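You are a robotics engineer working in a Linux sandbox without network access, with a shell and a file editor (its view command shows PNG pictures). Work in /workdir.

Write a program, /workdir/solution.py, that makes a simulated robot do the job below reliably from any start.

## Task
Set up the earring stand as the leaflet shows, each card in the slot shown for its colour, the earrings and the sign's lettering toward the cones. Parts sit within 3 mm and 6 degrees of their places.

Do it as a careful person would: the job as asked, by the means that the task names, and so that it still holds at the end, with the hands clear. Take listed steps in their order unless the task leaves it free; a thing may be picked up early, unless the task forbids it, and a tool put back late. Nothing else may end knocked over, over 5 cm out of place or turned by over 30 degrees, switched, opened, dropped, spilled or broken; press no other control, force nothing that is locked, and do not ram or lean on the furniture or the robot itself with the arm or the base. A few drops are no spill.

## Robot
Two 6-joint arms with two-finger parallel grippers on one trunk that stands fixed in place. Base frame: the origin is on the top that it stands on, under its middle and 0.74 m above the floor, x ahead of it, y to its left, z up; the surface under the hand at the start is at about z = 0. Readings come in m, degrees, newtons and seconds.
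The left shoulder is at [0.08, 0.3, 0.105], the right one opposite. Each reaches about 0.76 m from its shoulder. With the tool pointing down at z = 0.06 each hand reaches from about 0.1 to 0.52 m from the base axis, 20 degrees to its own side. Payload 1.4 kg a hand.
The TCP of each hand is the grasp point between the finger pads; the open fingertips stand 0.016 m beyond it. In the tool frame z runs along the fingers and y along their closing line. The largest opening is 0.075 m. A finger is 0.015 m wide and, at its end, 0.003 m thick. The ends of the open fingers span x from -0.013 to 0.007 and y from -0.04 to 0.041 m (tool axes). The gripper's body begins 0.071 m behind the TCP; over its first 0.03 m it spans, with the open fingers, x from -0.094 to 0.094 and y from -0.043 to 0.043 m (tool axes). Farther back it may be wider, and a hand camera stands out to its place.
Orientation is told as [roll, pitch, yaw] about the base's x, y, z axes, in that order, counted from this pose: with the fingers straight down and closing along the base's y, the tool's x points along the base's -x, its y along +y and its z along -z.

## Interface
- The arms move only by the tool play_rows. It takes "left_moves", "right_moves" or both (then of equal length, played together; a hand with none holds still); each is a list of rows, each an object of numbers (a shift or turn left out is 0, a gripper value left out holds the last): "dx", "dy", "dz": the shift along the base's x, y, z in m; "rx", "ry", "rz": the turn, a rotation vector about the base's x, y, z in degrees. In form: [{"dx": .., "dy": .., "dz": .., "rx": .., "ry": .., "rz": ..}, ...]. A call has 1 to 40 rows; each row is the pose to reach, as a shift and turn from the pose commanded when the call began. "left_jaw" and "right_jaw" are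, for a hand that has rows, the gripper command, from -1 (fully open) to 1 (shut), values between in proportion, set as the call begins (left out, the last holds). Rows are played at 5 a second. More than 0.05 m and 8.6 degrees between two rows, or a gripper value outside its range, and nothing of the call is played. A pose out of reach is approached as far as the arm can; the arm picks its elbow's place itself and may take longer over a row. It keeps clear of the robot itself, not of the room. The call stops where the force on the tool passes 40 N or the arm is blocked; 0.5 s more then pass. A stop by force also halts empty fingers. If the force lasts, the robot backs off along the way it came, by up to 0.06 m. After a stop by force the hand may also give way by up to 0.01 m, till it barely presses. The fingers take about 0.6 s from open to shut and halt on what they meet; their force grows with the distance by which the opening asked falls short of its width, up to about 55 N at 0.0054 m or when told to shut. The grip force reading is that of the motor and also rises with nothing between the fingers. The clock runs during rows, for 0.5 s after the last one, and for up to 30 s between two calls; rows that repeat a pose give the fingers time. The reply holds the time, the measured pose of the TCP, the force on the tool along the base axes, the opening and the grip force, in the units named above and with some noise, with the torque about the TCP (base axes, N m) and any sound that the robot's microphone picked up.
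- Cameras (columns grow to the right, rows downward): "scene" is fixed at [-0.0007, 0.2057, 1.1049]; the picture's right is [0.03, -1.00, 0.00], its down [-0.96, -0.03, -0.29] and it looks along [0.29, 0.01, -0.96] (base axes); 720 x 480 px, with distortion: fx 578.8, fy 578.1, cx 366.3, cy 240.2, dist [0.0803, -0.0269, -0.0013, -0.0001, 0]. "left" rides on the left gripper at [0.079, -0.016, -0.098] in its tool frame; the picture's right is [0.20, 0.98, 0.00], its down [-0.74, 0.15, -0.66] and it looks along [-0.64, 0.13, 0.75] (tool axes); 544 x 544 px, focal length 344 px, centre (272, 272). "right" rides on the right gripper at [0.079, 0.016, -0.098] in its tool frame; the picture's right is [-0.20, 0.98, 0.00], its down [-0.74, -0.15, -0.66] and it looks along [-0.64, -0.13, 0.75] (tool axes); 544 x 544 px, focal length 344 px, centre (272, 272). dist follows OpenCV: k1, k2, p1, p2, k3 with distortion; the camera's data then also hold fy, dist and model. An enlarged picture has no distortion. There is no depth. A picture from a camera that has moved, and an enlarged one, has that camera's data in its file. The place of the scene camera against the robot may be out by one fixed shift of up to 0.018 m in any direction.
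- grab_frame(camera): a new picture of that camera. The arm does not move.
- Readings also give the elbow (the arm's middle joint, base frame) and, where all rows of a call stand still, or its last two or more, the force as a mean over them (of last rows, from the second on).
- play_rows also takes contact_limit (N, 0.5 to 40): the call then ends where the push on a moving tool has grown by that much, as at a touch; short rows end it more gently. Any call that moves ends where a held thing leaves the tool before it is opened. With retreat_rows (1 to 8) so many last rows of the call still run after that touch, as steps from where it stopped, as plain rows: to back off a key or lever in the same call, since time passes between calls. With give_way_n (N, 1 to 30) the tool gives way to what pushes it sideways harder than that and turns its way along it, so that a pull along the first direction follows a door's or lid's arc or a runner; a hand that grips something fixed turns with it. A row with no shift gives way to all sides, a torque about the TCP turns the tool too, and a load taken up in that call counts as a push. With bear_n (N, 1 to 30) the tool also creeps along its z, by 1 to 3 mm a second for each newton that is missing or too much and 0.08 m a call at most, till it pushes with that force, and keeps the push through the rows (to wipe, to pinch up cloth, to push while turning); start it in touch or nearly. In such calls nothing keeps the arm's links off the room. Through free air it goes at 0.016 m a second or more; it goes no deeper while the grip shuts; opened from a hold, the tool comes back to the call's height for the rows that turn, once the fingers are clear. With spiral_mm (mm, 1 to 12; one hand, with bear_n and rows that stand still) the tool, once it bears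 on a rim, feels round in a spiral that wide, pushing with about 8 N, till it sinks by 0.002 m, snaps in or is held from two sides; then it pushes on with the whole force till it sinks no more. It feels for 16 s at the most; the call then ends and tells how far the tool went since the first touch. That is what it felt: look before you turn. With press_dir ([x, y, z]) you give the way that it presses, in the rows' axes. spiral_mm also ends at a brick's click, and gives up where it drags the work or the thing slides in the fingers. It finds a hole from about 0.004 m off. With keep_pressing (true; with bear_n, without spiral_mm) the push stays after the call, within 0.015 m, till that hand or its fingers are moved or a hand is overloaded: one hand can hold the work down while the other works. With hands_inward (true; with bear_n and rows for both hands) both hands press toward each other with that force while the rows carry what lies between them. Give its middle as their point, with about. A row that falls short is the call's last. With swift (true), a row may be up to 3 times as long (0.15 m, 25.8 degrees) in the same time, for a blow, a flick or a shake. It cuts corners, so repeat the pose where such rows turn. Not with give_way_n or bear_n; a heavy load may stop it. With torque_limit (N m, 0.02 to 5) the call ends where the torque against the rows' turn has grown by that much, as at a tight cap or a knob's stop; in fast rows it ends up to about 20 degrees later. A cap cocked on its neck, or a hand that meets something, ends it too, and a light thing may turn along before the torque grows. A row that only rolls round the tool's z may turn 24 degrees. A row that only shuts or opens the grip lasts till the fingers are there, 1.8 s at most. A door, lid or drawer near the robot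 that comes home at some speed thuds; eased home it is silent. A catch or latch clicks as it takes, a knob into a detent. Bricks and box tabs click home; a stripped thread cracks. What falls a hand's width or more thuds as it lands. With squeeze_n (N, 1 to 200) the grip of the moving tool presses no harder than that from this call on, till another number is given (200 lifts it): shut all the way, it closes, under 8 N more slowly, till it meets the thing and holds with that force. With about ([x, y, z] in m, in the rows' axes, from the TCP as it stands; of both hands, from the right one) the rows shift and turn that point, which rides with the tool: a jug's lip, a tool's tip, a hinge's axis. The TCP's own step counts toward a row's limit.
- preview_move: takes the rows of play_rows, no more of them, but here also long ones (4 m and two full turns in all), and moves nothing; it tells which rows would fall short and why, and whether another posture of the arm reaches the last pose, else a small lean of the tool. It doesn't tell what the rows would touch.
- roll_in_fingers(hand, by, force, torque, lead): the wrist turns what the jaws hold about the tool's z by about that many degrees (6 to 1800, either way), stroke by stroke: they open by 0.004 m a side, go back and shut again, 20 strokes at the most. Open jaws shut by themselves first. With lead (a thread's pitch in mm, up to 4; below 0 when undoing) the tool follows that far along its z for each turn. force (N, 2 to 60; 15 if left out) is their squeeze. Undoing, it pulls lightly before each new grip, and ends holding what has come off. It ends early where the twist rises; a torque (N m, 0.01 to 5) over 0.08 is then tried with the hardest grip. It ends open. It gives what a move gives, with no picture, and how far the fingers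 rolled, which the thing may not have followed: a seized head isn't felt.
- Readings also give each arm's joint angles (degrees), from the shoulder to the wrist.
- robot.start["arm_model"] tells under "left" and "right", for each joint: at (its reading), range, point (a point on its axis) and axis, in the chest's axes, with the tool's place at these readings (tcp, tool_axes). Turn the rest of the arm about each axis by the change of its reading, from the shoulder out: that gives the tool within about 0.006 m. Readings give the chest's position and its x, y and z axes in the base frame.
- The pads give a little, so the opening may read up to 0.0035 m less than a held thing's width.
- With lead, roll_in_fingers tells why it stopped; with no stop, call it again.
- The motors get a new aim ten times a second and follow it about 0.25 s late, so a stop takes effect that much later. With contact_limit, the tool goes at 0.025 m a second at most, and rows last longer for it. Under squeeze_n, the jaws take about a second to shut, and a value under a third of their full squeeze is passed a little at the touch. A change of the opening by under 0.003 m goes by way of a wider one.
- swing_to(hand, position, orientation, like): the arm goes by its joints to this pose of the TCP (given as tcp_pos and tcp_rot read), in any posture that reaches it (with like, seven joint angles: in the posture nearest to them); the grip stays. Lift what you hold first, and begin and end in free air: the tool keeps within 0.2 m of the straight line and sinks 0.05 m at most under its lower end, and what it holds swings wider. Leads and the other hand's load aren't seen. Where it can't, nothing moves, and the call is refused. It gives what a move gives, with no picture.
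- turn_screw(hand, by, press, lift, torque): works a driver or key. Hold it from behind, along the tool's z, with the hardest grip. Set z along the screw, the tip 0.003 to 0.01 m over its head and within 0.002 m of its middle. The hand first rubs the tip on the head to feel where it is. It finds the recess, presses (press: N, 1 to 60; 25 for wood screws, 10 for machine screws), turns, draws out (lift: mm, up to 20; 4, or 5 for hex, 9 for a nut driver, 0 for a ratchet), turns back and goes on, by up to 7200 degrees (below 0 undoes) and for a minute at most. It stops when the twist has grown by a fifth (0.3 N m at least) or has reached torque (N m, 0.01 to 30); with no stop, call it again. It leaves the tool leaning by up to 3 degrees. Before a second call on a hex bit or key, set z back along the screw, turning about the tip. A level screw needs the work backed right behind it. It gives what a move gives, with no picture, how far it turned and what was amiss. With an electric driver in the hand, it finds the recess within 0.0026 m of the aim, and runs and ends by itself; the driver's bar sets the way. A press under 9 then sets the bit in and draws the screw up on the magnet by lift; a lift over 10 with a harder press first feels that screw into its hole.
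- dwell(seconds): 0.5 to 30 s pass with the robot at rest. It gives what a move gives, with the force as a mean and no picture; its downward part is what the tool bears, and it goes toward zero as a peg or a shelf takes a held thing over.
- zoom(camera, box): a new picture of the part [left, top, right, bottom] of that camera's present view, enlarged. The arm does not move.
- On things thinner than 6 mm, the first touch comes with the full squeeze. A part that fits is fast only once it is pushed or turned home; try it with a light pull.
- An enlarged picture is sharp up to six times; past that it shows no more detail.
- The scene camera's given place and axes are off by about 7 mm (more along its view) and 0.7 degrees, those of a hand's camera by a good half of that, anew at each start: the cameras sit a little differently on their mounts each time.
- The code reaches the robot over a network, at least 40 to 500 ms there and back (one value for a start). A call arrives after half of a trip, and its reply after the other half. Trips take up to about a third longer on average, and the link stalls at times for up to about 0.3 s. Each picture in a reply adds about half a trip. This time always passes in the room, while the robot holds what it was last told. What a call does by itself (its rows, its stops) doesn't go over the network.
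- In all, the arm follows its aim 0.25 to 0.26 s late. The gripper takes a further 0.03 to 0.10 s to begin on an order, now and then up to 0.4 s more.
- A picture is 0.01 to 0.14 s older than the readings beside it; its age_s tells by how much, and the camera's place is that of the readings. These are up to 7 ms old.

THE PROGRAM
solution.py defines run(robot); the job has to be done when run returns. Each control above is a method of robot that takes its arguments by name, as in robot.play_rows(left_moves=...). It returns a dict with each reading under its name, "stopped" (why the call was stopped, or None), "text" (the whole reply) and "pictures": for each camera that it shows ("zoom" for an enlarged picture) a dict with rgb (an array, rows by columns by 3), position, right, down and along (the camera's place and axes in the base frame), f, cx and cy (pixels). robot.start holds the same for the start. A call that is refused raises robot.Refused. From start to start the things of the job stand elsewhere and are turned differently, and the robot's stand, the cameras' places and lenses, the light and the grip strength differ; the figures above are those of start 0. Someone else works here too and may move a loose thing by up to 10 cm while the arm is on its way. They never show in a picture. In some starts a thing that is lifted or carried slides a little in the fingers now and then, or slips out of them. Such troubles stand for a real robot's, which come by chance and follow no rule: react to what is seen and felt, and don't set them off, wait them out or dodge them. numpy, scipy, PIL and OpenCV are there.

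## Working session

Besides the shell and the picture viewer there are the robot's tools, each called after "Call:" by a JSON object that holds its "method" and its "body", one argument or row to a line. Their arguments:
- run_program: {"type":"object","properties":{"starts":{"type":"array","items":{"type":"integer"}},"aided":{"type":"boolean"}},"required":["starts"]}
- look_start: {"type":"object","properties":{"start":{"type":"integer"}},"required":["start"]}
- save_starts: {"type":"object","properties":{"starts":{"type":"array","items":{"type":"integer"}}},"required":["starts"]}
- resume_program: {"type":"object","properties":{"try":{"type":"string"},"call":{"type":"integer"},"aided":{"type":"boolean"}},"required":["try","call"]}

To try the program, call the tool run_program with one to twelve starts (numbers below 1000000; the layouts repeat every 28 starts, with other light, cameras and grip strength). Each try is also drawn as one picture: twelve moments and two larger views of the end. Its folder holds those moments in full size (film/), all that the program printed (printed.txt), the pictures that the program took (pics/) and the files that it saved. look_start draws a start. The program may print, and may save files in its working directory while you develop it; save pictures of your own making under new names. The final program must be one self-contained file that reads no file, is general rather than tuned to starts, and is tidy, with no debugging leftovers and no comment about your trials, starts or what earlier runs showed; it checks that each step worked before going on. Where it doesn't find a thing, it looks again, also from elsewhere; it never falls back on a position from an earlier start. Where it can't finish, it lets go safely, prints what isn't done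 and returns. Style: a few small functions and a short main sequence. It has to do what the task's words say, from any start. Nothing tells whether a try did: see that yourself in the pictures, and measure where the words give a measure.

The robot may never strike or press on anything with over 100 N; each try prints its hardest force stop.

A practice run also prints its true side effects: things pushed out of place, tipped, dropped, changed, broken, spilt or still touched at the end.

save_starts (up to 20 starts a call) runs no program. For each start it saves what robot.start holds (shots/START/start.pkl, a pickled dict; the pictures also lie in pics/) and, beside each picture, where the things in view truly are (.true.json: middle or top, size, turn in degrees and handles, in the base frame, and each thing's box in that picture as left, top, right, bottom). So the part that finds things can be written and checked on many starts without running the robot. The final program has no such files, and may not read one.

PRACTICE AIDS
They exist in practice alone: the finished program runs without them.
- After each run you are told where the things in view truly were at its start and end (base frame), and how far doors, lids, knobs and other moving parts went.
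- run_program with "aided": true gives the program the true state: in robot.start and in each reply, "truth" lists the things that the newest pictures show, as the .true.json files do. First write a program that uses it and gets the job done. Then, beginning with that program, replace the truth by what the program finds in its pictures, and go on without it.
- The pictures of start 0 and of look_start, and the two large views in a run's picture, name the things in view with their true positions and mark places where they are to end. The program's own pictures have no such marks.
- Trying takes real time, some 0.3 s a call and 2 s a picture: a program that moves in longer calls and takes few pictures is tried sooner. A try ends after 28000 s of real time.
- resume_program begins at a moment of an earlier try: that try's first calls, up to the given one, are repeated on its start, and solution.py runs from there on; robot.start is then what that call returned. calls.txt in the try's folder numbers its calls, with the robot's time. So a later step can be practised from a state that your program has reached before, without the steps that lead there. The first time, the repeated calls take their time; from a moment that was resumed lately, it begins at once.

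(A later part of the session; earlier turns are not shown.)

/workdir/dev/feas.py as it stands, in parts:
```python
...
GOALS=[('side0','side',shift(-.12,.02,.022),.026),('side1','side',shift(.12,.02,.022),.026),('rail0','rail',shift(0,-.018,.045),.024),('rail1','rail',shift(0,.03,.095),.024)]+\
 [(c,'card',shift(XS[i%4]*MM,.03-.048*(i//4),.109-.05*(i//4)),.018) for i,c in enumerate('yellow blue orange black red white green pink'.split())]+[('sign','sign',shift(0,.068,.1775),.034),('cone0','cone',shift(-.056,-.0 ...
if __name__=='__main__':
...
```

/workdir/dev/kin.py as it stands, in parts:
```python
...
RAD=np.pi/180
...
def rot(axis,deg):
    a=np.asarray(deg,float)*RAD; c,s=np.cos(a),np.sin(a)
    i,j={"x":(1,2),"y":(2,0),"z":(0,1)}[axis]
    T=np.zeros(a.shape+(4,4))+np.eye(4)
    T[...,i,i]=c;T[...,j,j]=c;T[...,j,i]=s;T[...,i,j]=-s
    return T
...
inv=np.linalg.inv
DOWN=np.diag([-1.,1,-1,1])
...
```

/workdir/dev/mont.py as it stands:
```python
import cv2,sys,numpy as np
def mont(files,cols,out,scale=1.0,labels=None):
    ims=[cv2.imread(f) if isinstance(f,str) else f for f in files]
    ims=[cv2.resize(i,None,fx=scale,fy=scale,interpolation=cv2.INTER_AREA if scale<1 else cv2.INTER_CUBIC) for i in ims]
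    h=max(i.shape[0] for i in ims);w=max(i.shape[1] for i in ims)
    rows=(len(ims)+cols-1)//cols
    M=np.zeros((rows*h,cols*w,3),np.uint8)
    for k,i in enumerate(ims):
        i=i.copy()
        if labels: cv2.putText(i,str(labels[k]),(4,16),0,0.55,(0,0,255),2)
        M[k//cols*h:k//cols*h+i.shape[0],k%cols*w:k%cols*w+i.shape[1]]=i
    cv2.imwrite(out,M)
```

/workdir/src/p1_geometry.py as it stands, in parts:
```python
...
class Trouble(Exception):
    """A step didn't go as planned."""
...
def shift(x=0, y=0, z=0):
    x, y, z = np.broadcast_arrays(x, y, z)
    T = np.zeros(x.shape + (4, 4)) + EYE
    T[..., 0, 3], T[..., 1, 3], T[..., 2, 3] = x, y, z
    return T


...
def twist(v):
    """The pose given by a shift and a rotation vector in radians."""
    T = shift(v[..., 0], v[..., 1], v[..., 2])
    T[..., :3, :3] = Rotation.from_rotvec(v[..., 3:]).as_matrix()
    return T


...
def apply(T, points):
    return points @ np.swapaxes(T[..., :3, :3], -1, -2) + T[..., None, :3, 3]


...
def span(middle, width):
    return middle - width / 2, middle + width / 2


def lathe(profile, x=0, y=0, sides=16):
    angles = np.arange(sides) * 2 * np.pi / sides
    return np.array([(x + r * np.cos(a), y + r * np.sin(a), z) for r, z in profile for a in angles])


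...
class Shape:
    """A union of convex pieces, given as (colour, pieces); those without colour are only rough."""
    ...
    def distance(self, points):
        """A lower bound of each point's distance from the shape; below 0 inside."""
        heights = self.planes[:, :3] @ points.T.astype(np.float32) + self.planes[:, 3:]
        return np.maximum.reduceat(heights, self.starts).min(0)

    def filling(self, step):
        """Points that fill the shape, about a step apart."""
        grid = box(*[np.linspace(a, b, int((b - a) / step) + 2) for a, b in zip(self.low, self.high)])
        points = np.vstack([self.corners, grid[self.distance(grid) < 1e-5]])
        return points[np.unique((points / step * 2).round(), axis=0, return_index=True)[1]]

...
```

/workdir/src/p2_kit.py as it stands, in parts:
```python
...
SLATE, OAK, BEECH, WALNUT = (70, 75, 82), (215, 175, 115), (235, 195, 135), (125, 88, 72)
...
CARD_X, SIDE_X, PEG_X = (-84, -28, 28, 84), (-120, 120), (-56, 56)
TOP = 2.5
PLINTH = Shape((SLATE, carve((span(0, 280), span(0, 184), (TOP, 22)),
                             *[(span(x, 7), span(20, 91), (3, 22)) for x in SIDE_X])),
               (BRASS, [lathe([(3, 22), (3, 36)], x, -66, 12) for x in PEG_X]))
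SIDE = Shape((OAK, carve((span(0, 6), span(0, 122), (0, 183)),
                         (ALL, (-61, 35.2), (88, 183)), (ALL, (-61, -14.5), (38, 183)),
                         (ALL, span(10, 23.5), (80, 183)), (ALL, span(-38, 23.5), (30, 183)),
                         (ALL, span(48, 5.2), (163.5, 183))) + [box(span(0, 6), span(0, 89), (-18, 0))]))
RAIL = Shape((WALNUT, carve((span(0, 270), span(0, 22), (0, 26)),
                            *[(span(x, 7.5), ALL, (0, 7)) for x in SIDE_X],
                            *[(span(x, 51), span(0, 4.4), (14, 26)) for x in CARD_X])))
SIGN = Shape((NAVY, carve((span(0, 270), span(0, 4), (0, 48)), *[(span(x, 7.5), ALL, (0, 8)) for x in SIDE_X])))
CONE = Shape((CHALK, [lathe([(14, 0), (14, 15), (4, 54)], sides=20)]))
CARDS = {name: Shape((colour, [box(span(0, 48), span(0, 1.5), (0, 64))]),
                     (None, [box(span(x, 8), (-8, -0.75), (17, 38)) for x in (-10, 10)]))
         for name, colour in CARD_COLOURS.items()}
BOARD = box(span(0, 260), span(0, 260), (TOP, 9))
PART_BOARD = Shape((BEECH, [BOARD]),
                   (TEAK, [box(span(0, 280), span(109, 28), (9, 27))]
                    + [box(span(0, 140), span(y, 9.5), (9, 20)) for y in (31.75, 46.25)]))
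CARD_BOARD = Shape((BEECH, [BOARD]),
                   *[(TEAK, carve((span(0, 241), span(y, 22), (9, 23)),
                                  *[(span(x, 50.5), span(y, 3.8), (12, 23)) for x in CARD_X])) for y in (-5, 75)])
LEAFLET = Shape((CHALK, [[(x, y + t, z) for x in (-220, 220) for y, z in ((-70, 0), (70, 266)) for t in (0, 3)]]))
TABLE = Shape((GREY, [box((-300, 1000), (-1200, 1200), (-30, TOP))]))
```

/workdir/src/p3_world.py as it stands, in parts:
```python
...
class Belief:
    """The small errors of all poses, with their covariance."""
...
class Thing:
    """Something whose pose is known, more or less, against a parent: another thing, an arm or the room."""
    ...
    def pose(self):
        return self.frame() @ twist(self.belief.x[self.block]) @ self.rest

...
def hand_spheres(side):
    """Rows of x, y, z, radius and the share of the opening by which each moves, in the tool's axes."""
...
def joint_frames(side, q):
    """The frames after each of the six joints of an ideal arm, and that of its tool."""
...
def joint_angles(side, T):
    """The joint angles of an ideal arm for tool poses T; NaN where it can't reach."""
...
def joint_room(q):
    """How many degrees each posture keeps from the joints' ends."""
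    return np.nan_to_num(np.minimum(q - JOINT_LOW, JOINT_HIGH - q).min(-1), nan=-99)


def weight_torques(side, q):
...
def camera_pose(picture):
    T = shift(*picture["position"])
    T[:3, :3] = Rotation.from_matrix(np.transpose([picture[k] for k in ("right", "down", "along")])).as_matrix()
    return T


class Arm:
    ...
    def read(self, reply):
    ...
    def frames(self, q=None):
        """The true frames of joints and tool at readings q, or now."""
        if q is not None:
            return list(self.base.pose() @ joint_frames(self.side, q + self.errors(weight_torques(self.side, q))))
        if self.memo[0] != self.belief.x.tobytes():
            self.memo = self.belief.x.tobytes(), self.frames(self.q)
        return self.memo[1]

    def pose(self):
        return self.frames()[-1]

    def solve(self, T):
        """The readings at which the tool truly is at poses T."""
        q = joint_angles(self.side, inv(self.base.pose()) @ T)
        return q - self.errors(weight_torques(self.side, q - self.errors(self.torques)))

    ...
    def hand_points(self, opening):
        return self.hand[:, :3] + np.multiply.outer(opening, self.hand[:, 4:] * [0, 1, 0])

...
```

```bash
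cd /workdir; python - <<'E'
import json,glob,collections,numpy as np
t=json.load(open('shots/9/pics/000_scene.true.json'))
print({k:v for k,v in t.items() if k!='things'})
for x in t['things']: print(x)
for f in sorted(glob.glob('shots/*/pics/000_scene.true.json')):
    for x in json.load(open(f))['things']:
        if 'board' in x['name']: print(f,x)
E
cat dev/rect.py; cat runs/007_start9/printed.txt | head; cat runs/005_start32/printed.txt | head -30
```

```text
{'time_s': 0.0}
{'name': 'slate plinth', 'centre': [0.294, 0.043, 0.018], 'size': [0.28, 0.184, 0.036], 'yaw': -92.0, 'tilt': 0, 'foot_top_z': [0.0, 0.036], 'box': [297, 182, 458, 305]}
{'name': 'stepped side', 'centre': [0.447, 0.43, 0.112], 'size': [0.006, 0.122, 0.201], 'yaw': 0.0, 'tilt': 0, 'foot_top_z': [0.011, 0.212], 'box': [85, 195, 196, 231]}
{'name': 'slotted rail', 'centre': [0.309, 0.355, 0.022], 'size': [0.27, 0.022, 0.026], 'yaw': -90.0, 'tilt': 0, 'foot_top_z': [0.009, 0.035], 'box': [145, 252, 290, 305]}
{'name': 'ring cone', 'centre': [0.155, -0.084, 0.027], 'size': [0.028, 0.027, 0.054], 'yaw': 11.0, 'tilt': 0, 'foot_top_z': [0.0, 0.054], 'box': [452, 284, 468, 299]}
{'name': 'stepped side', 'centre': [0.447, 0.286, 0.112], 'size': [0.006, 0.122, 0.201], 'yaw': 0.0, 'tilt': 0, 'foot_top_z': [0.011, 0.212], 'box': [175, 173, 262, 211]}
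{'name': 'slotted rail', 'centre': [0.192, 0.347, 0.019], 'size': [0.27, 0.022, 0.026], 'yaw': 79.0, 'tilt': 10, 'foot_top_z': [0.0, 0.038], 'box': [161, 322, 310, 350]}
{'name': 'ring cone', 'centre': [0.461, -0.146, 0.036], 'size': [0.028, 0.027, 0.054], 'yaw': 123.0, 'tilt': 0, 'foot_top_z': [0.009, 0.063], 'box': [434, 130, 449, 149]}
{'name': 'red display card', 'centre': [0.408, -0.288, 0.044], 'size': [0.048, 0.009, 0.064], 'yaw': -90.0, 'tilt': 4, 'foot_top_z': [0.012, 0.076], 'box': [504, 129, 535, 146]}
{'name': 'white display card', 'centre': [0.328, -0.344, 0.044], 'size': [0.048, 0.009, 0.064], 'yaw': -90.0, 'tilt': 4, 'foot_top_z': [0.012, 0.076], 'box': [544, 159, 578, 174]}
{'name': 'green display card', 'centre': [0.408, -0.176, 0.044], 'size': [0.048, 0.009, 0.064], 'yaw': -90.0, 'tilt': 4, 'foot_top_z': [0.012, 0.076], 'box': [452, 145, 481, 160]}
{'name': 'pink display card', 'centre': [0.328, -0.232, 0.044], 'size': [0.048, 0.009, 0.064], 'yaw': -90.0, 'tilt': 4, 'foot_top_z': [0.012, 0.076], 'box': [491, 174, 522, 189]}
{'name': 'yellow display card', 'centre': [0.328, -0.288, 0.044], 'size': [0.048, 0.009, 0.064], 'yaw': -90.0, 'tilt': 4, 'foot_top_z': [0.012, 0.076], 'box': [518, 166, 550, 182]}
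{'name': 'blue display card', 'centre': [0.408, -0.344, 0.044], 'size': [0.048, 0.009, 0.064], 'yaw': -90.0, 'tilt': 4, 'foot_top_z': [0.012, 0.076], 'box': [530, 124, 559, 139]}
{'name': 'orange display card', 'centre': [0.328, -0.176, 0.044], 'size': [0.048, 0.009, 0.064], 'yaw': -90.0, 'tilt': 4, 'foot_top_z': [0.012, 0.076], 'box': [465, 182, 494, 196]}
{'name': 'black display card', 'centre': [0.408, -0.232, 0.044], 'size': [0.048, 0.009, 0.064], 'yaw': -90.0, 'tilt': 4, 'foot_top_z': [0.012, 0.076], 'box': [478, 137, 508, 153]}
{'name': 'earring sign', 'centre': [0.377, 0.355, 0.033], 'size': [0.27, 0.004, 0.048], 'yaw': -90.0, 'tilt': 0, 'foot_top_z': [0.009, 0.057], 'box': [134, 222, 274, 267]}
shots/23/pics/000_scene.true.json {'name': 'card board', 'centre': [0.339, -0.16, 0.012], 'size': [0.26, 0.26, 0.023], 'yaw': -90.0, 'tilt': 0, 'foot_top_z': [0.0, 0.023], 'box': [340, 270, 449, 343]}
shots/32/pics/000_scene.true.json {'name': 'card board', 'centre': [0.339, -0.16, 0.012], 'size': [0.26, 0.26, 0.023], 'yaw': -90.0, 'tilt': 0, 'foot_top_z': [0.0, 0.023], 'box': [393, 299, 581, 398]}
shots/33/pics/000_scene.true.json {'name': 'card board', 'centre': [0.339, -0.16, 0.012], 'size': [0.26, 0.26, 0.023], 'yaw': -90.0, 'tilt': 0, 'foot_top_z': [0.0, 0.023], 'box': [356, 273, 497, 365]}
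shots/35/pics/000_scene.true.json {'name': 'card board', 'centre': [0.339, -0.26, 0.012], 'size': [0.26, 0.26, 0.023], 'yaw': -90.0, 'tilt': 0, 'foot_top_z': [0.0, 0.023], 'box': [371, 274, 513, 395]}
shots/5/pics/000_scene.true.json {'name': 'card board', 'centre': [0.339, -0.16, 0.012], 'size': [0.26, 0.26, 0.023], 'yaw': -90.0, 'tilt': 0, 'foot_top_z': [0.0, 0.023], 'box': [374, 282, 552, 403]}
from kin import *
from mont import *
def rect(z,O,ea,eb,ar,br,s=5,grid=10,gam=1):
    "plane O+a*ea+b*eb, mm ranges; b upward"
    a,b=np.meshgrid(np.arange(ar[0],ar[1],1/s),np.arange(br[1],br[0],-1/s))
    X=np.array(O)+a[...,None]/1000*np.array(ea)+b[...,None]/1000*np.array(eb)
    u=project(z,X).astype(np.float32)
    im=cv2.remap(z['rgb'][...,::-1].copy(),u[...,0],u[...,1],cv2.INTER_CUBIC)
    im=(255*(im/255.)**gam).astype(np.uint8)
    for g in range(-400,400,grid):
        x=int((g-ar[0])*s);y=int((br[1]-g)*s)
        cv2.putText(im,str(g),(x-6,im.shape[0]-4),0,0.33,(0,0,255),1);cv2.putText(im,str(g),(0,y+3),0,0.33,(0,0,255),1)
        for g2 in range(-400,400,grid): cv2.circle(im,(x,int((br[1]-g2)*s)),1,(0,255,0),-1)
    return im
[-10.50523413  -4.2381637   92.3123768   67.29473216   4.41925069
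   9.53997124]
[-13.59400252 -10.89883694 109.06686203  50.31575327 -56.83626117
 -29.71350191]
[-15.22233715 -35.73401955 143.0106415    1.64105742 -60.02975766
 -85.09619203]
[-15.22233715 -35.73401955 143.0106415    1.64105742 -60.02975766
 -85.09619203]
```

```bash
cd /workdir/src; python - <<'E'
s=open('p2_kit.py').read()
s=s.replace('''BOARD = box(span(0, 260), span(0, 260), (TOP, 9))
PART_BOARD = Shape((BEECH, [BOARD]),''','''PART_BOARD = Shape((BEECH, [box(span(0, 300), span(0, 260), (TOP, 9))]),''').replace("CARD_BOARD = Shape((BEECH, [BOARD]),","CARD_BOARD = Shape((BEECH, [box(span(0, 260), span(0, 260), (TOP, 9))]),")
s=s.replace("(None, [box(span(x, 8), (-8, -0.75), (17, 38)) for x in (-10, 10)]))","(None, [np.vstack([box(span(x, 8), (-8, -0.75), (17, 34)), box(span(x, 2), (-3, -0.75), [46])])\n                             for x in (-10, 10)]))")
open('p2_kit.py','w').write(s)
E
cat > p5_plan.py <<'E'

# ---------------------------------------------------------------- planning

Grip = namedtuple("Grip", "pose width cost")
LINKS = len(LINK_SPHERES)
JOINT_REACH = np.array([0.35, 0.35, 0.3, 0.22, 0.17, 0.1]) * RAD
BERTH, FAR = 0.014, 0.04


def clearance(bench, arm, q, opening=None, load=None, skip=()):
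    """For each posture, how far the arm, with a load of points in the tool's axes, keeps from everything else."""
    middles, radii = arm.spheres(q, opening)
    if load is not None:
        middles = np.concatenate([middles, apply(arm.frames(q)[-1], load)], 1)
        radii = np.r_[radii, np.zeros(load.shape[-2])]
    middles, radii = middles.astype(np.float32), radii.astype(np.float32)
    own = norm(middles[:, LINKS:, None] - middles[:, None, :6], axis=-1) - radii[LINKS:, None] - radii[:6]
    points, sizes = middles[:, 2:].reshape(-1, 3), np.tile(radii[2:], len(q))
    gaps = np.full(len(points), FAR, np.float32)
    for thing in bench.placed():
        if thing.parent is not arm and thing not in skip:
            local = np.ascontiguousarray(apply(inv(thing.pose()).astype(np.float32), points).T)
            outside = np.maximum(thing.shape.low[:, None] - local, local - thing.shape.high[:, None]).max(0)
            near = np.flatnonzero(outside - sizes < gaps)
            if len(near):
                gaps[near] = np.minimum(gaps[near], thing.shape.distance(local[:, near].T) - sizes[near])
    if bench.other(arm) not in skip:
        others, widths = bench.other(arm).spheres()
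        near = np.flatnonzero((cdist(points, others[:LINKS]).min(1) < 0.16) | (norm(points - others[LINKS:].mean(0), axis=1) < 0.25))
        gaps[near] = np.minimum(gaps[near], (cdist(points[near], others) - widths).min(1) - sizes[near])
    return np.minimum(gaps.reshape(len(q), -1).min(1), own.min((1, 2)))


def lazy_route(costs, verify, patience):
    """The cheapest chain from node 0 to node 1, where verify gives a link's true cost once it is needed."""
    verified = set()
    for _ in range(patience):
        before = dijkstra(costs, indices=0, return_predecessors=True)[1]
        if before[1] < 0:
            return None
        chain = [1]
        while chain[0]:
            chain.insert(0, before[chain[0]])
        links = [link for link in zip(chain, chain[1:]) if link not in verified]
        if not links:
            return chain
        for link in links:
            costs[link] = verify(*link)
            verified.add(link)
    return None


def straight(a, b):
    """Postures on the way between two, a few millimetres apart."""
    return np.linspace(a, b, int(norm((b - a) * JOINT_REACH) / 0.007) + 2)


def random_postures(count):
    return rng.uniform([-110, -75, 30, -70, -75, -112], [110, 60, 165, 85, 75, 112], (count, 6))


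def waypoints(arm, q, count):
    """Postures that lead away from q: straight back, straight up, and at random between these."""
    T, steps = arm.frames(q)[-1], np.array([0.02, 0.04, 0.06, 0.09])
    size = rng.uniform(0.01, 0.14, count)
    turns = twist(rng.normal(size=(count, 6)) * np.outer(size, [0.2, 0.2, 0.2, 2, 2, 2]))
    share = rng.random(count)
    loose = shift(z=size * share) @ T @ turns @ shift(z=size * (share - 1))
    return arm.solve(np.concatenate([T @ shift(z=-steps), shift(z=steps) @ T, loose]))


def find_path(bench, arm, goal):
    """Postures from the present one to the goal that keep clear of everything, and their clearances."""
    load = arm.load and apply(inv(arm.pose()) @ arm.load.pose(), arm.load.kind.filling)
    ends = np.array([arm.q, goal])
    tight = clearance(bench, arm, ends, load=load)
    if tight[1] < -0.001:
        raise Trouble("the goal is blocked")

    def spare(q):
        gaps = clearance(bench, arm, q, load=load)
        away = cdist(q * JOINT_REACH, ends * JOINT_REACH)
        needed = np.minimum(0.7 * tight, tight - 0.001) + 0.2 * np.maximum(away - 0.07, 0)
        return gaps, gaps - np.minimum(needed.min(1), BERTH)

    def verify(i, j):
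        way = straight(nodes[i], nodes[j])
        if len(way) > 12 and spare(way[2::5])[1].min() < 0:
            return np.inf
        gaps, room = spare(way)
        return np.inf if room.min() < 0 else cdist(scaled[[i]], scaled[[j]])[0, 0] * (2.5 - 1.5 * gaps.mean() / FAR) + 0.005

    for count in (30, 120):
        blend = ends[0] + rng.random((2 * count, 1)) * (ends[1] - ends[0])
        blend += rng.random((2 * count, 1)) * (random_postures(2 * count) * [0, 1, 1, 1, 1, 1] + blend * [1, 0, 0, 0, 0, 0] - blend)
        nodes = np.vstack([waypoints(arm, ends[0], count), waypoints(arm, ends[1], count), blend, random_postures(count)])
        nodes = nodes[joint_room(nodes) > 1]
        nodes = np.vstack([ends, nodes[spare(nodes)[1] > 0]])
        scaled = nodes * JOINT_REACH
        lengths = cdist(scaled, scaled)
        chain = lazy_route(lengths * (2.3 + lengths) + 0.005, verify, 12 * count)
        if chain:
            path = np.vstack([nodes[:1]] + [straight(nodes[i], nodes[j])[1:] for i, j in zip(chain, chain[1:])])
            return path, spare(path)[0]
    raise Trouble("no free way was found")


def grips(shape, *groups):
    """All ways to hold a shape, from groups of (closing axis, width, cost, points to close on)."""
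    turns = (rot("y", np.arange(0, 360, 15))[:, None] @ rot("z", [0, 180]) @ DOWN).reshape(-1, 4, 4)
    hand, found = hand_spheres(1), []
    for axes, width, cost, points in groups:
        spheres = hand[:, :3] + hand[:, 4:] * [0, (width + 3) * MM, 0]
        for point in np.array(points) * MM:
            poses = shift(*point) @ axes @ turns
            gaps = shape.distance(apply(poses, spheres).reshape(-1, 3)).reshape(len(poses), -1) - hand[:, 3]
            found += [(pose, width * MM, cost + 8 * norm(point - shape.middle)) for pose in poses[gaps.min(1) > MM]]
    return Grip(*map(np.array, zip(*found)))


def pose_costs(bench, arm, part, grip, poses, rise):
    """How awkward it is to hold the part at these poses by these grips and to raise it from there."""
    tools = poses @ grip.pose
    q = arm.solve(np.array([tools, shift(z=rise) @ tools, tools @ shift(z=-0.04)]))
    room = np.minimum(joint_room(q), np.nan_to_num(q[..., 2]) - 22)
    costs = np.where(room[:2].min(0) > 2, np.clip(12 - room[:2].min(0), 0, None) / 4 + (room[2] < 2), np.inf)
    for which, weight in ((0, 1), (1, 0.5), (2, 0.5)):
        k = np.flatnonzero(np.isfinite(costs) & (room[which] > 0))
        if len(k):
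            gaps = clearance(bench, arm, q[which, k], grip.width[k] + 0.008, skip=(part, bench.other(arm)))
            costs[k] += weight * np.clip(0.014 - gaps, 0, None) / 0.006
            costs[k[gaps < 0.0015]] += 3 if which == 2 else np.inf
    return costs


def sight_costs(arm, part, grip):
    """How badly the hand's own camera sees the part's mating points with these grips."""
    points = apply(inv(grip.pose @ arm.camera.pivot), part.kind.mates)
    slopes = points[..., :2] / np.maximum(points[..., 2:], 1e-3)
    return 1.5 * ((abs(slopes) > 0.72).any(-1) | (slopes[..., 1] > 0.25)).mean(-1)


def seat_costs(bench, arm, part, grip, seats):
    """For each grip the cost of its best way into one of the seats, and the seat and the part's pose in it."""
    best, choice = np.full(len(grip.pose), np.inf), [None] * len(grip.pose)
    for seat in seats:
        for turn, extra in part.kind.turns:
            k = np.flatnonzero(best > extra)
            costs = extra + pose_costs(bench, arm, part, pick(grip, k), bench.plinth.pose() @ seat @ turn, part.kind.rise)
            for i, cost in zip(k, costs):
                if cost < best[i]:
                    best[i], choice[i] = cost, (seat, turn)
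    slant = 1 + grip.pose[:, 2, 2]
    return best + 2 * slant + sight_costs(arm, part, grip), choice


def pick(grip, which):
    return Grip(*[column[which] for column in grip])


def hands_gap(giver, held, taker, wanted, every=1):
    """The gap between a hand that holds a part and one that comes for it, for each pair of grips."""
    a = apply(held.pose, giver.hand_points(held.width + 0.008))[..., ::every, :]
    b = apply(wanted.pose, taker.hand_points(wanted.width + 0.008))[..., ::every, :]
    radii = giver.hand[::every, 3, None] + taker.hand[::every, 3]
    return np.array([(cdist(b.reshape(-1, 3), one).reshape(len(b), -1, len(one)) - radii.T).min((1, 2)) for one in a])


def meeting(bench, part, giver, held, wanted):
    """A posture in which the giver can pass the part to the other hand's grip, and its cost."""
    taker = bench.other(giver)
    if hands_gap(giver, pick(held, None), taker, pick(wanted, None))[0, 0] < 0.005:
        return None, np.inf
    own, tools = giver.offers
    tools = tools @ inv(held.pose) @ wanted.pose
    k = np.flatnonzero(joint_room(joint_angles(taker.side, tools)) > 5)
    own, tools = own[k], tools[k]
    other, back = taker.solve(tools), taker.solve(tools @ shift(z=-0.045))
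    room = np.minimum.reduce([joint_room(own), joint_room(other), joint_room(back), np.nan_to_num(other[:, 2]) - 25])
    for i in [i for i in np.argsort(-room)[:12] if room[i] > 5]:
        load = apply(inv(held.pose), part.kind.filling)
        skip = part, giver, taker
        (a, ra), (b, rb) = giver.spheres(own[i], held.width), taker.spheres(other[i], wanted.width)
        between = cdist(a, b) - ra[:, None] - rb
        gap = min(between[:LINKS].min(), between[:, :LINKS].min(), (cdist(apply(giver.frames(own[i])[-1], load), b) - rb)[:, :LINKS].min(),
                  clearance(bench, giver, own[[i]], held.width, load, skip)[0],
                  clearance(bench, taker, np.array([other[i], back[i]]), wanted.width + 0.02, None, skip).min())
        if gap > 0.02:
            return own[i], max(15 - room[i], 0) / 10 + max(0.02 - between.min(), 0) / 0.02
    return None, np.inf


Step = namedtuple("Step", "arm grip meeting")


def plan_route(bench, part, seats):
    """The grips by which the part gets from where it is into a seat: the steps, the seat and the cost."""
    every, holder = part.kind.grips, part.parent if part.parent in bench.arms else None
    nodes, starts, ends, choices = [], [], [], []
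    for arm in bench.arms:
        grip = every
        if arm is holder:
            grip = Grip(*map(np.concatenate, zip(every, pick(Grip(inv(part.pose()) @ arm.pose(), np.array(arm.width), np.array(0)), None))))
        start = np.full(len(grip.pose), np.inf)
        if arm is holder:
            start[-1] = 0
        elif not holder:
            start = pose_costs(bench, arm, part, grip, part.pose(), part.lift) + grip.cost
        end, choice = seat_costs(bench, arm, part, grip, seats)
        luck = 3 * rng.random(len(start))
        keep = np.unique(np.r_[[np.argmin(start + end)], np.argsort(start + luck)[:50],
                               np.argsort(end + grip.cost + luck)[:50], np.argsort(grip.cost + luck)[:50]])
        nodes.append(pick(grip, keep))
        starts.append(start[keep])
        ends.append(end[keep])
        choices += [choice[i] for i in keep]
    steps = [None, None] + [(arm, pick(grip, i)) for arm, grip in zip(bench.arms, nodes) for i in range(len(grip.pose))]
    costs, split = np.full((len(steps),) * 2, np.inf), 2 + len(starts[0])
    costs[0, 2:], costs[2:, 1] = np.concatenate(starts) + 0.01, np.concatenate(ends) + 0.01
    if (costs[0] + costs[:, 1]).min() > 8:
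        passing = np.where(hands_gap(bench.arms[0], nodes[0], bench.arms[1], nodes[1], 4) > 0.008, 7.0, np.inf)
        costs[2:split, split:], costs[split:, 2:split] = passing + nodes[1].cost, passing.T + nodes[0].cost
    meetings = {}

    def verify(i, j):
        if i == 0 or j == 1:
            return costs[i, j]
        meetings[i, j], extra = meeting(bench, part, steps[i][0], steps[i][1], steps[j][1])
        return costs[i, j] + extra - 1

    chain = lazy_route(costs, verify, 600)
    if not chain:
        return None, None, np.inf
    route = [Step(*steps[j], meetings.get((i, j))) for i, j in zip(chain, chain[1:-1])]
    return route, choices[chain[-2] - 2], sum(costs[link] for link in zip(chain, chain[1:]))

E
cat > p6_bench.py <<'E'

# ---------------------------------------------------------------- the bench

class Kind:
    """What all parts of a sort have in common."""

    def __init__(self, shape, holds, mates, depth, turns, play):
        self.filling, self.grips = shape.filling(0.014), grips(shape, *holds)
        self.mates, self.depth, self.rise = np.array(mates) * MM, depth * MM, (depth + 5) * MM
        self.turns, self.play = turns, np.array(play)


def part_kinds():
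    x, y, z = rot("z", 90), EYE, rot("x", 90)
    side_points = [(0, 48, h) for h in (152, 130, 108)] + [(0, 52, 85), (0, 52, 55), (0, 52, 25), (0, 30, 78), (0, 10, 70),
                                                           (0, -6, 76), (0, -6, 52), (0, -38, 22), (0, -54, 24), (0, 0, -8)]
    along = range(-100, 101, 20)
    card_points = [(a, 0, h) for a in (-16, 0, 16) for h in (62, 2)] + [(a, 0, h) for a in (-22, 22) for h in (57, 9)]
    leans = [(EYE, 0), (rot("x", 4), 1), (rot("x", -4), 1)]
    return {
        "side": Kind(SIDE, [(x, 6, 0, side_points)], [(0, -44, -18), (0, 44, -18)], 18, [(EYE, 0)], (0.4, 0.7, 0.3, 0.3, 1, 0.4)),
        "rail": Kind(RAIL, [(y, 22, 0, [(a, 0, h) for a in along for h in (21, 5)]),
                            (z, 26, 2, [(a, b, 13) for a in along for b in (-8, 8)])],
                     [(a, 0, 0) for a in SIDE_X], 15, [(EYE, 0), (rot("z", 180), 0)], (0.8, 0.6, 0.5, 1, 0.2, 0.3)),
        "card": Kind(CARDS["red"], [(y, 1.5, 0, card_points), (x, 48, 3, [(0, b, h) for b in (-11, 0, 11) for h in (20, 40, 58)]),
                                    (z, 64, 4, [(0, b, 32) for b in (-12, 12)])],
                     [(-24, 0, 0), (24, 0, 0)], 12, leans, (1, 0.7, 0.5, 4, 0.4, 1)),
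        "sign": Kind(SIGN, [(y, 4, 0, [(a, 0, h) for a in range(-120, 121, 20) for h in (40, 8)]),
                            (z, 48, 3, [(a, b, 24) for a in along for b in (-11, 0, 11)])],
                     [(a, 0, 0) for a in SIDE_X], 20, [(EYE, 0)], (0.8, 0.5, 0.5, 2, 0.2, 0.3)),
        "cone": Kind(CONE, [(rot("z", a), 28, 0, [(0, 0, h) for h in (10, 16, 23)]) for a in range(0, 180, 30)],
                     [(0, 0, 0)], 14, [(EYE, 0)], (1, 1, 0.3, 0.5, 0.5, 0)),
    }


FIXTURES = Shape((None, [lathe([(60, 0), (60, 60), (32, 110)]), lathe([(30, 0), (30, 1000)])]
                  + [box((15, 105), span(y, 204), (0, 14)) for y in (-300, 300)]))


class Bench:
    """The robot and the things before it."""

    def __init__(self, robot):
        self.robot, self.belief, self.things = robot, Belief(), []
        self.arms = [Arm(self.belief, name, robot.start) for name in ("left", "right")]
        for arm in self.arms:
            q = random_postures(120000)
            tools = joint_frames(arm.side, q)[-1]
            near = (abs(tools[:, :3, 3] - [0.3, 0, 0.27]) < [0.15, 0.16, 0.15]).all(1)
            arm.offers = q[near], tools[near]
        self.overview = robot.start["pictures"]["scene"]
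        self.camera = Thing(self.belief, "scene").put(None, camera_pose(self.overview), (9, 9, 13, 0.7, 0.7, 0.7))
        self.table = self.add("table", TABLE).put(None, EYE, np.zeros(6))
        self.add("fixtures", FIXTURES).put(None, EYE, np.zeros(6))
        self.plinth, self.leaflet = self.add("plinth", PLINTH), self.add("leaflet", LEAFLET)
        self.part_board, self.card_board = self.add("part board", PART_BOARD), self.add("card board", CARD_BOARD)
        kinds = part_kinds()
        self.sides, self.rails, self.cones = [[self.add(name, shape, kinds[name]) for _ in range(2)]
                                              for name, shape in (("side", SIDE), ("rail", RAIL), ("cone", CONE))]
        self.sign = self.add("sign", SIGN, kinds["sign"])
        self.cards = {colour: self.add(colour + " card", shape, kinds["card"]) for colour, shape in CARDS.items()}

    def add(self, name, shape, kind=None):
        thing = Thing(self.belief, name, shape)
        thing.kind, thing.lift = kind, 0.015
        self.things.append(thing)
        return thing

    def placed(self):
        return [thing for thing in self.things if thing.pivot is not None]

    def other(self, arm):
        return self.arms[arm is self.arms[0]]

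E
cat > fake.py <<'E'
import glob,pickle,time,sys,json
for f in sorted(glob.glob('/workdir/src/p[1-9]_*.py')): exec(compile(open(f).read(),f,'exec'))
sys.path.insert(0,'/workdir/dev');from mont import mont
np.set_printoptions(precision=2,suppress=True,linewidth=170)
exec(open('/workdir/src/truth.py').read())
class R0:
    def __init__(s,n): s.start=pickle.load(open(f'/workdir/shots/{n}/start.pkl','rb'))
def truth_of(s):
    T=[]
    for k in (s,s+28):
        try: t=json.load(open(f'/workdir/shots/{k}/pics/000_scene.true.json'))['things']
        except: continue
        if len(t)>len(T):T=t
    return T
def setq(arm,q,op=None):
    arm.q=np.array(q,float);arm.torques=weight_torques(arm.side,arm.q);arm.memo=(None,None);arm.reading=joint_frames(arm.side,arm.q)[-1]
    if op is not None: arm.opening=op
E
cat > truth.py <<'E'
def from_truth(b, T, k=1):
    fl = lambda c, a, z=0: shift(c[0], c[1], z) @ rot('z', a)
    by = lambda n: [x for x in T if x['name'] == n]
    F = np.array((1, 1, .1, .05, .05, .7))
    p = by('slate plinth')[0]; b.plinth.put(None, fl(p['centre'], p['yaw']), F)
    g = by('earring sign')[0]; b.part_board.put(None, fl(g['centre'], g['yaw']) @ shift(0, -0.039), F)
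    g = by('green display card')[0]; CB = fl(g['centre'], g['yaw']) @ shift(0.084, -0.069); b.card_board.put(None, CB, F)
    b.leaflet.put(None, fl(CB[:2, 3] + [0.263, 0.285], -90), (10, 10, .1, .1, .1, 3))
    b.add('walls', Shape((None, [box((400, 500), (-2000, 2000), (0, 900)), box((-900, 500), (885, 1000), (0, 900)), box((-900, 500), (-900, -330), (0, 80))]))).put(None, shift(*CB[:3, 3]), np.zeros(6))
    for t, x in zip(b.sides, (-.075, .069)): t.put(b.part_board, shift(x, .109, .029) @ rot('z', 90), (.5, 1.5, .4, .3, 1.5, .5)); t.lift = .024
    b.sign.put(b.part_board, shift(0, .039, .009), (1.5, .7, .3, 2, .2, .5)); b.sign.lift = .018
    for i, c in enumerate('orange pink yellow white green black red blue'.split()):
        b.cards[c].put(b.card_board, shift(CARD_X[i % 4] * MM, -.005 + .08 * (i // 4), .012), (1, 1, .3, 4, .3, 1)); b.cards[c].lift = .018
    for t, x in zip(b.rails, by('slotted rail')):
        X = shift(*x['centre']) @ rot('z', x['yaw']) @ shift(z=-.013)
        t.put(None, X, (1, 1, 1, 1 + x['tilt'], .3 + x['tilt'] / 3, .7))
    for t, x in zip(b.cones, by('ring cone')):
        if x['tilt'] < 30: t.put(None, fl(x['centre'], 0, x['centre'][2] - .027), (1, 1, .5, .1, .1, 0))
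        else: t.put(None, shift(*x['centre']) @ rot('z', x['yaw']) @ rot('y', 90) @ shift(z=-.027), (2, 2, 2, 10, 10, 0))
    for t in (b.plinth, b.part_board, b.card_board): t.seen = True
SEATS = dict(side=[shift(x * MM, .02, .022) for x in SIDE_X], lower=[shift(0, -.018, .045)], upper=[shift(0, .03, .095)], sign=[shift(0, .068, .1775)], cone=[shift(x * MM, -.066, .022) for x in PEG_X])
for i, c in enumerate('yellow blue orange black red white green pink'.split()): SEATS[c] = [shift(CARD_X[i % 4] * MM, .03 - .048 * (i // 4), .109 - .05 * (i // 4))]
E
cat > t3.py <<'E'
exec(open('/workdir/src/fake.py').read())
for s in map(int,sys.argv[1:]):
    t0=time.time();b=Bench(R0(s));from_truth(b,truth_of(s));out=[]
    if s==0: print(time.time()-t0,[(t.name,len(t.kind.grips.pose),len(t.kind.filling)) for t in b.things if t.kind],len(b.arms[0].hand),len(b.arms[0].offers[0]))
    for a in b.arms: setq(a,[40*a.side,-70,150,20,0,0])
    jobs=[(b.sides,'side'),(b.sides,'side'),(b.rails,'lower'),(b.rails,'upper')]+[([b.cards[c]],c) for c in 'yellow blue orange black red white green pink'.split()]+[([b.sign],'sign'),(b.cones,'cone'),(b.cones,'cone')]
    S={k:list(v) for k,v in SEATS.items()}
    for parts,k in jobs:
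        parts=[p for p in parts if p.parent is not b.plinth and p.pivot is not None]
        if not parts: continue
        res=[(plan_route(b,p,S[k]),p) for p in parts]
        (route,seat,cost),p=min(res,key=lambda r:r[0][2])
        if route is None: out.append('%-6s'%'XXXX');seat=(S[k][0],EYE)
        else: out.append('%-6s'%(''.join(st.arm.name[0] for st in route)+'%.0f'%cost))
        S[k]=[x for x in S[k] if x is not seat[0]];p.put(b.plinth,seat[0],np.zeros(6))
    print('%2d'%s,*out,'%.0fs'%(time.time()-t0),flush=True)
E
export OMP_NUM_THREADS=1; python t3.py 0 8 & python t3.py 2 21; wait
```

```text
1.9699769020080566 [('side', 247, 98), ('side', 247, 98), ('rail', 1124, 193), ('rail', 1124, 193), ('cone', 864, 45), ('cone', 864, 45), ('sign', 1472, 113), ('yellow card', 674, 46), ('blue card', 674, 46), ('orange card', 674, 46), ('black card', 674, 46), ('red card', 674, 46), ('white card', 674, 46), ('green card', 674, 46), ('pink card', 674, 46)] 114 4836
 0 l1     l1     l3     l3     rl16   r3     l5     r5     l4     l2     r3     r1     lr9    r10    lrl20  14s
 2 l3     lrl13  l3     l3     rlr17  rlr18  lrl21  rlrl22 r4     rlr16  lrl19  lrl17  lrl15  r4     XXXX   15s
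21 rl7    lrl14  l3     l3     r5     r1     l3     r5     r1     r1     r2     r2     l7     r3     r3     12s
 8 l0     l1     l3     l4     lrl14  rlrl22 l13    lrl15  l6     l9     lrl14  lrl14  l1     l4     XXXX   15s
```

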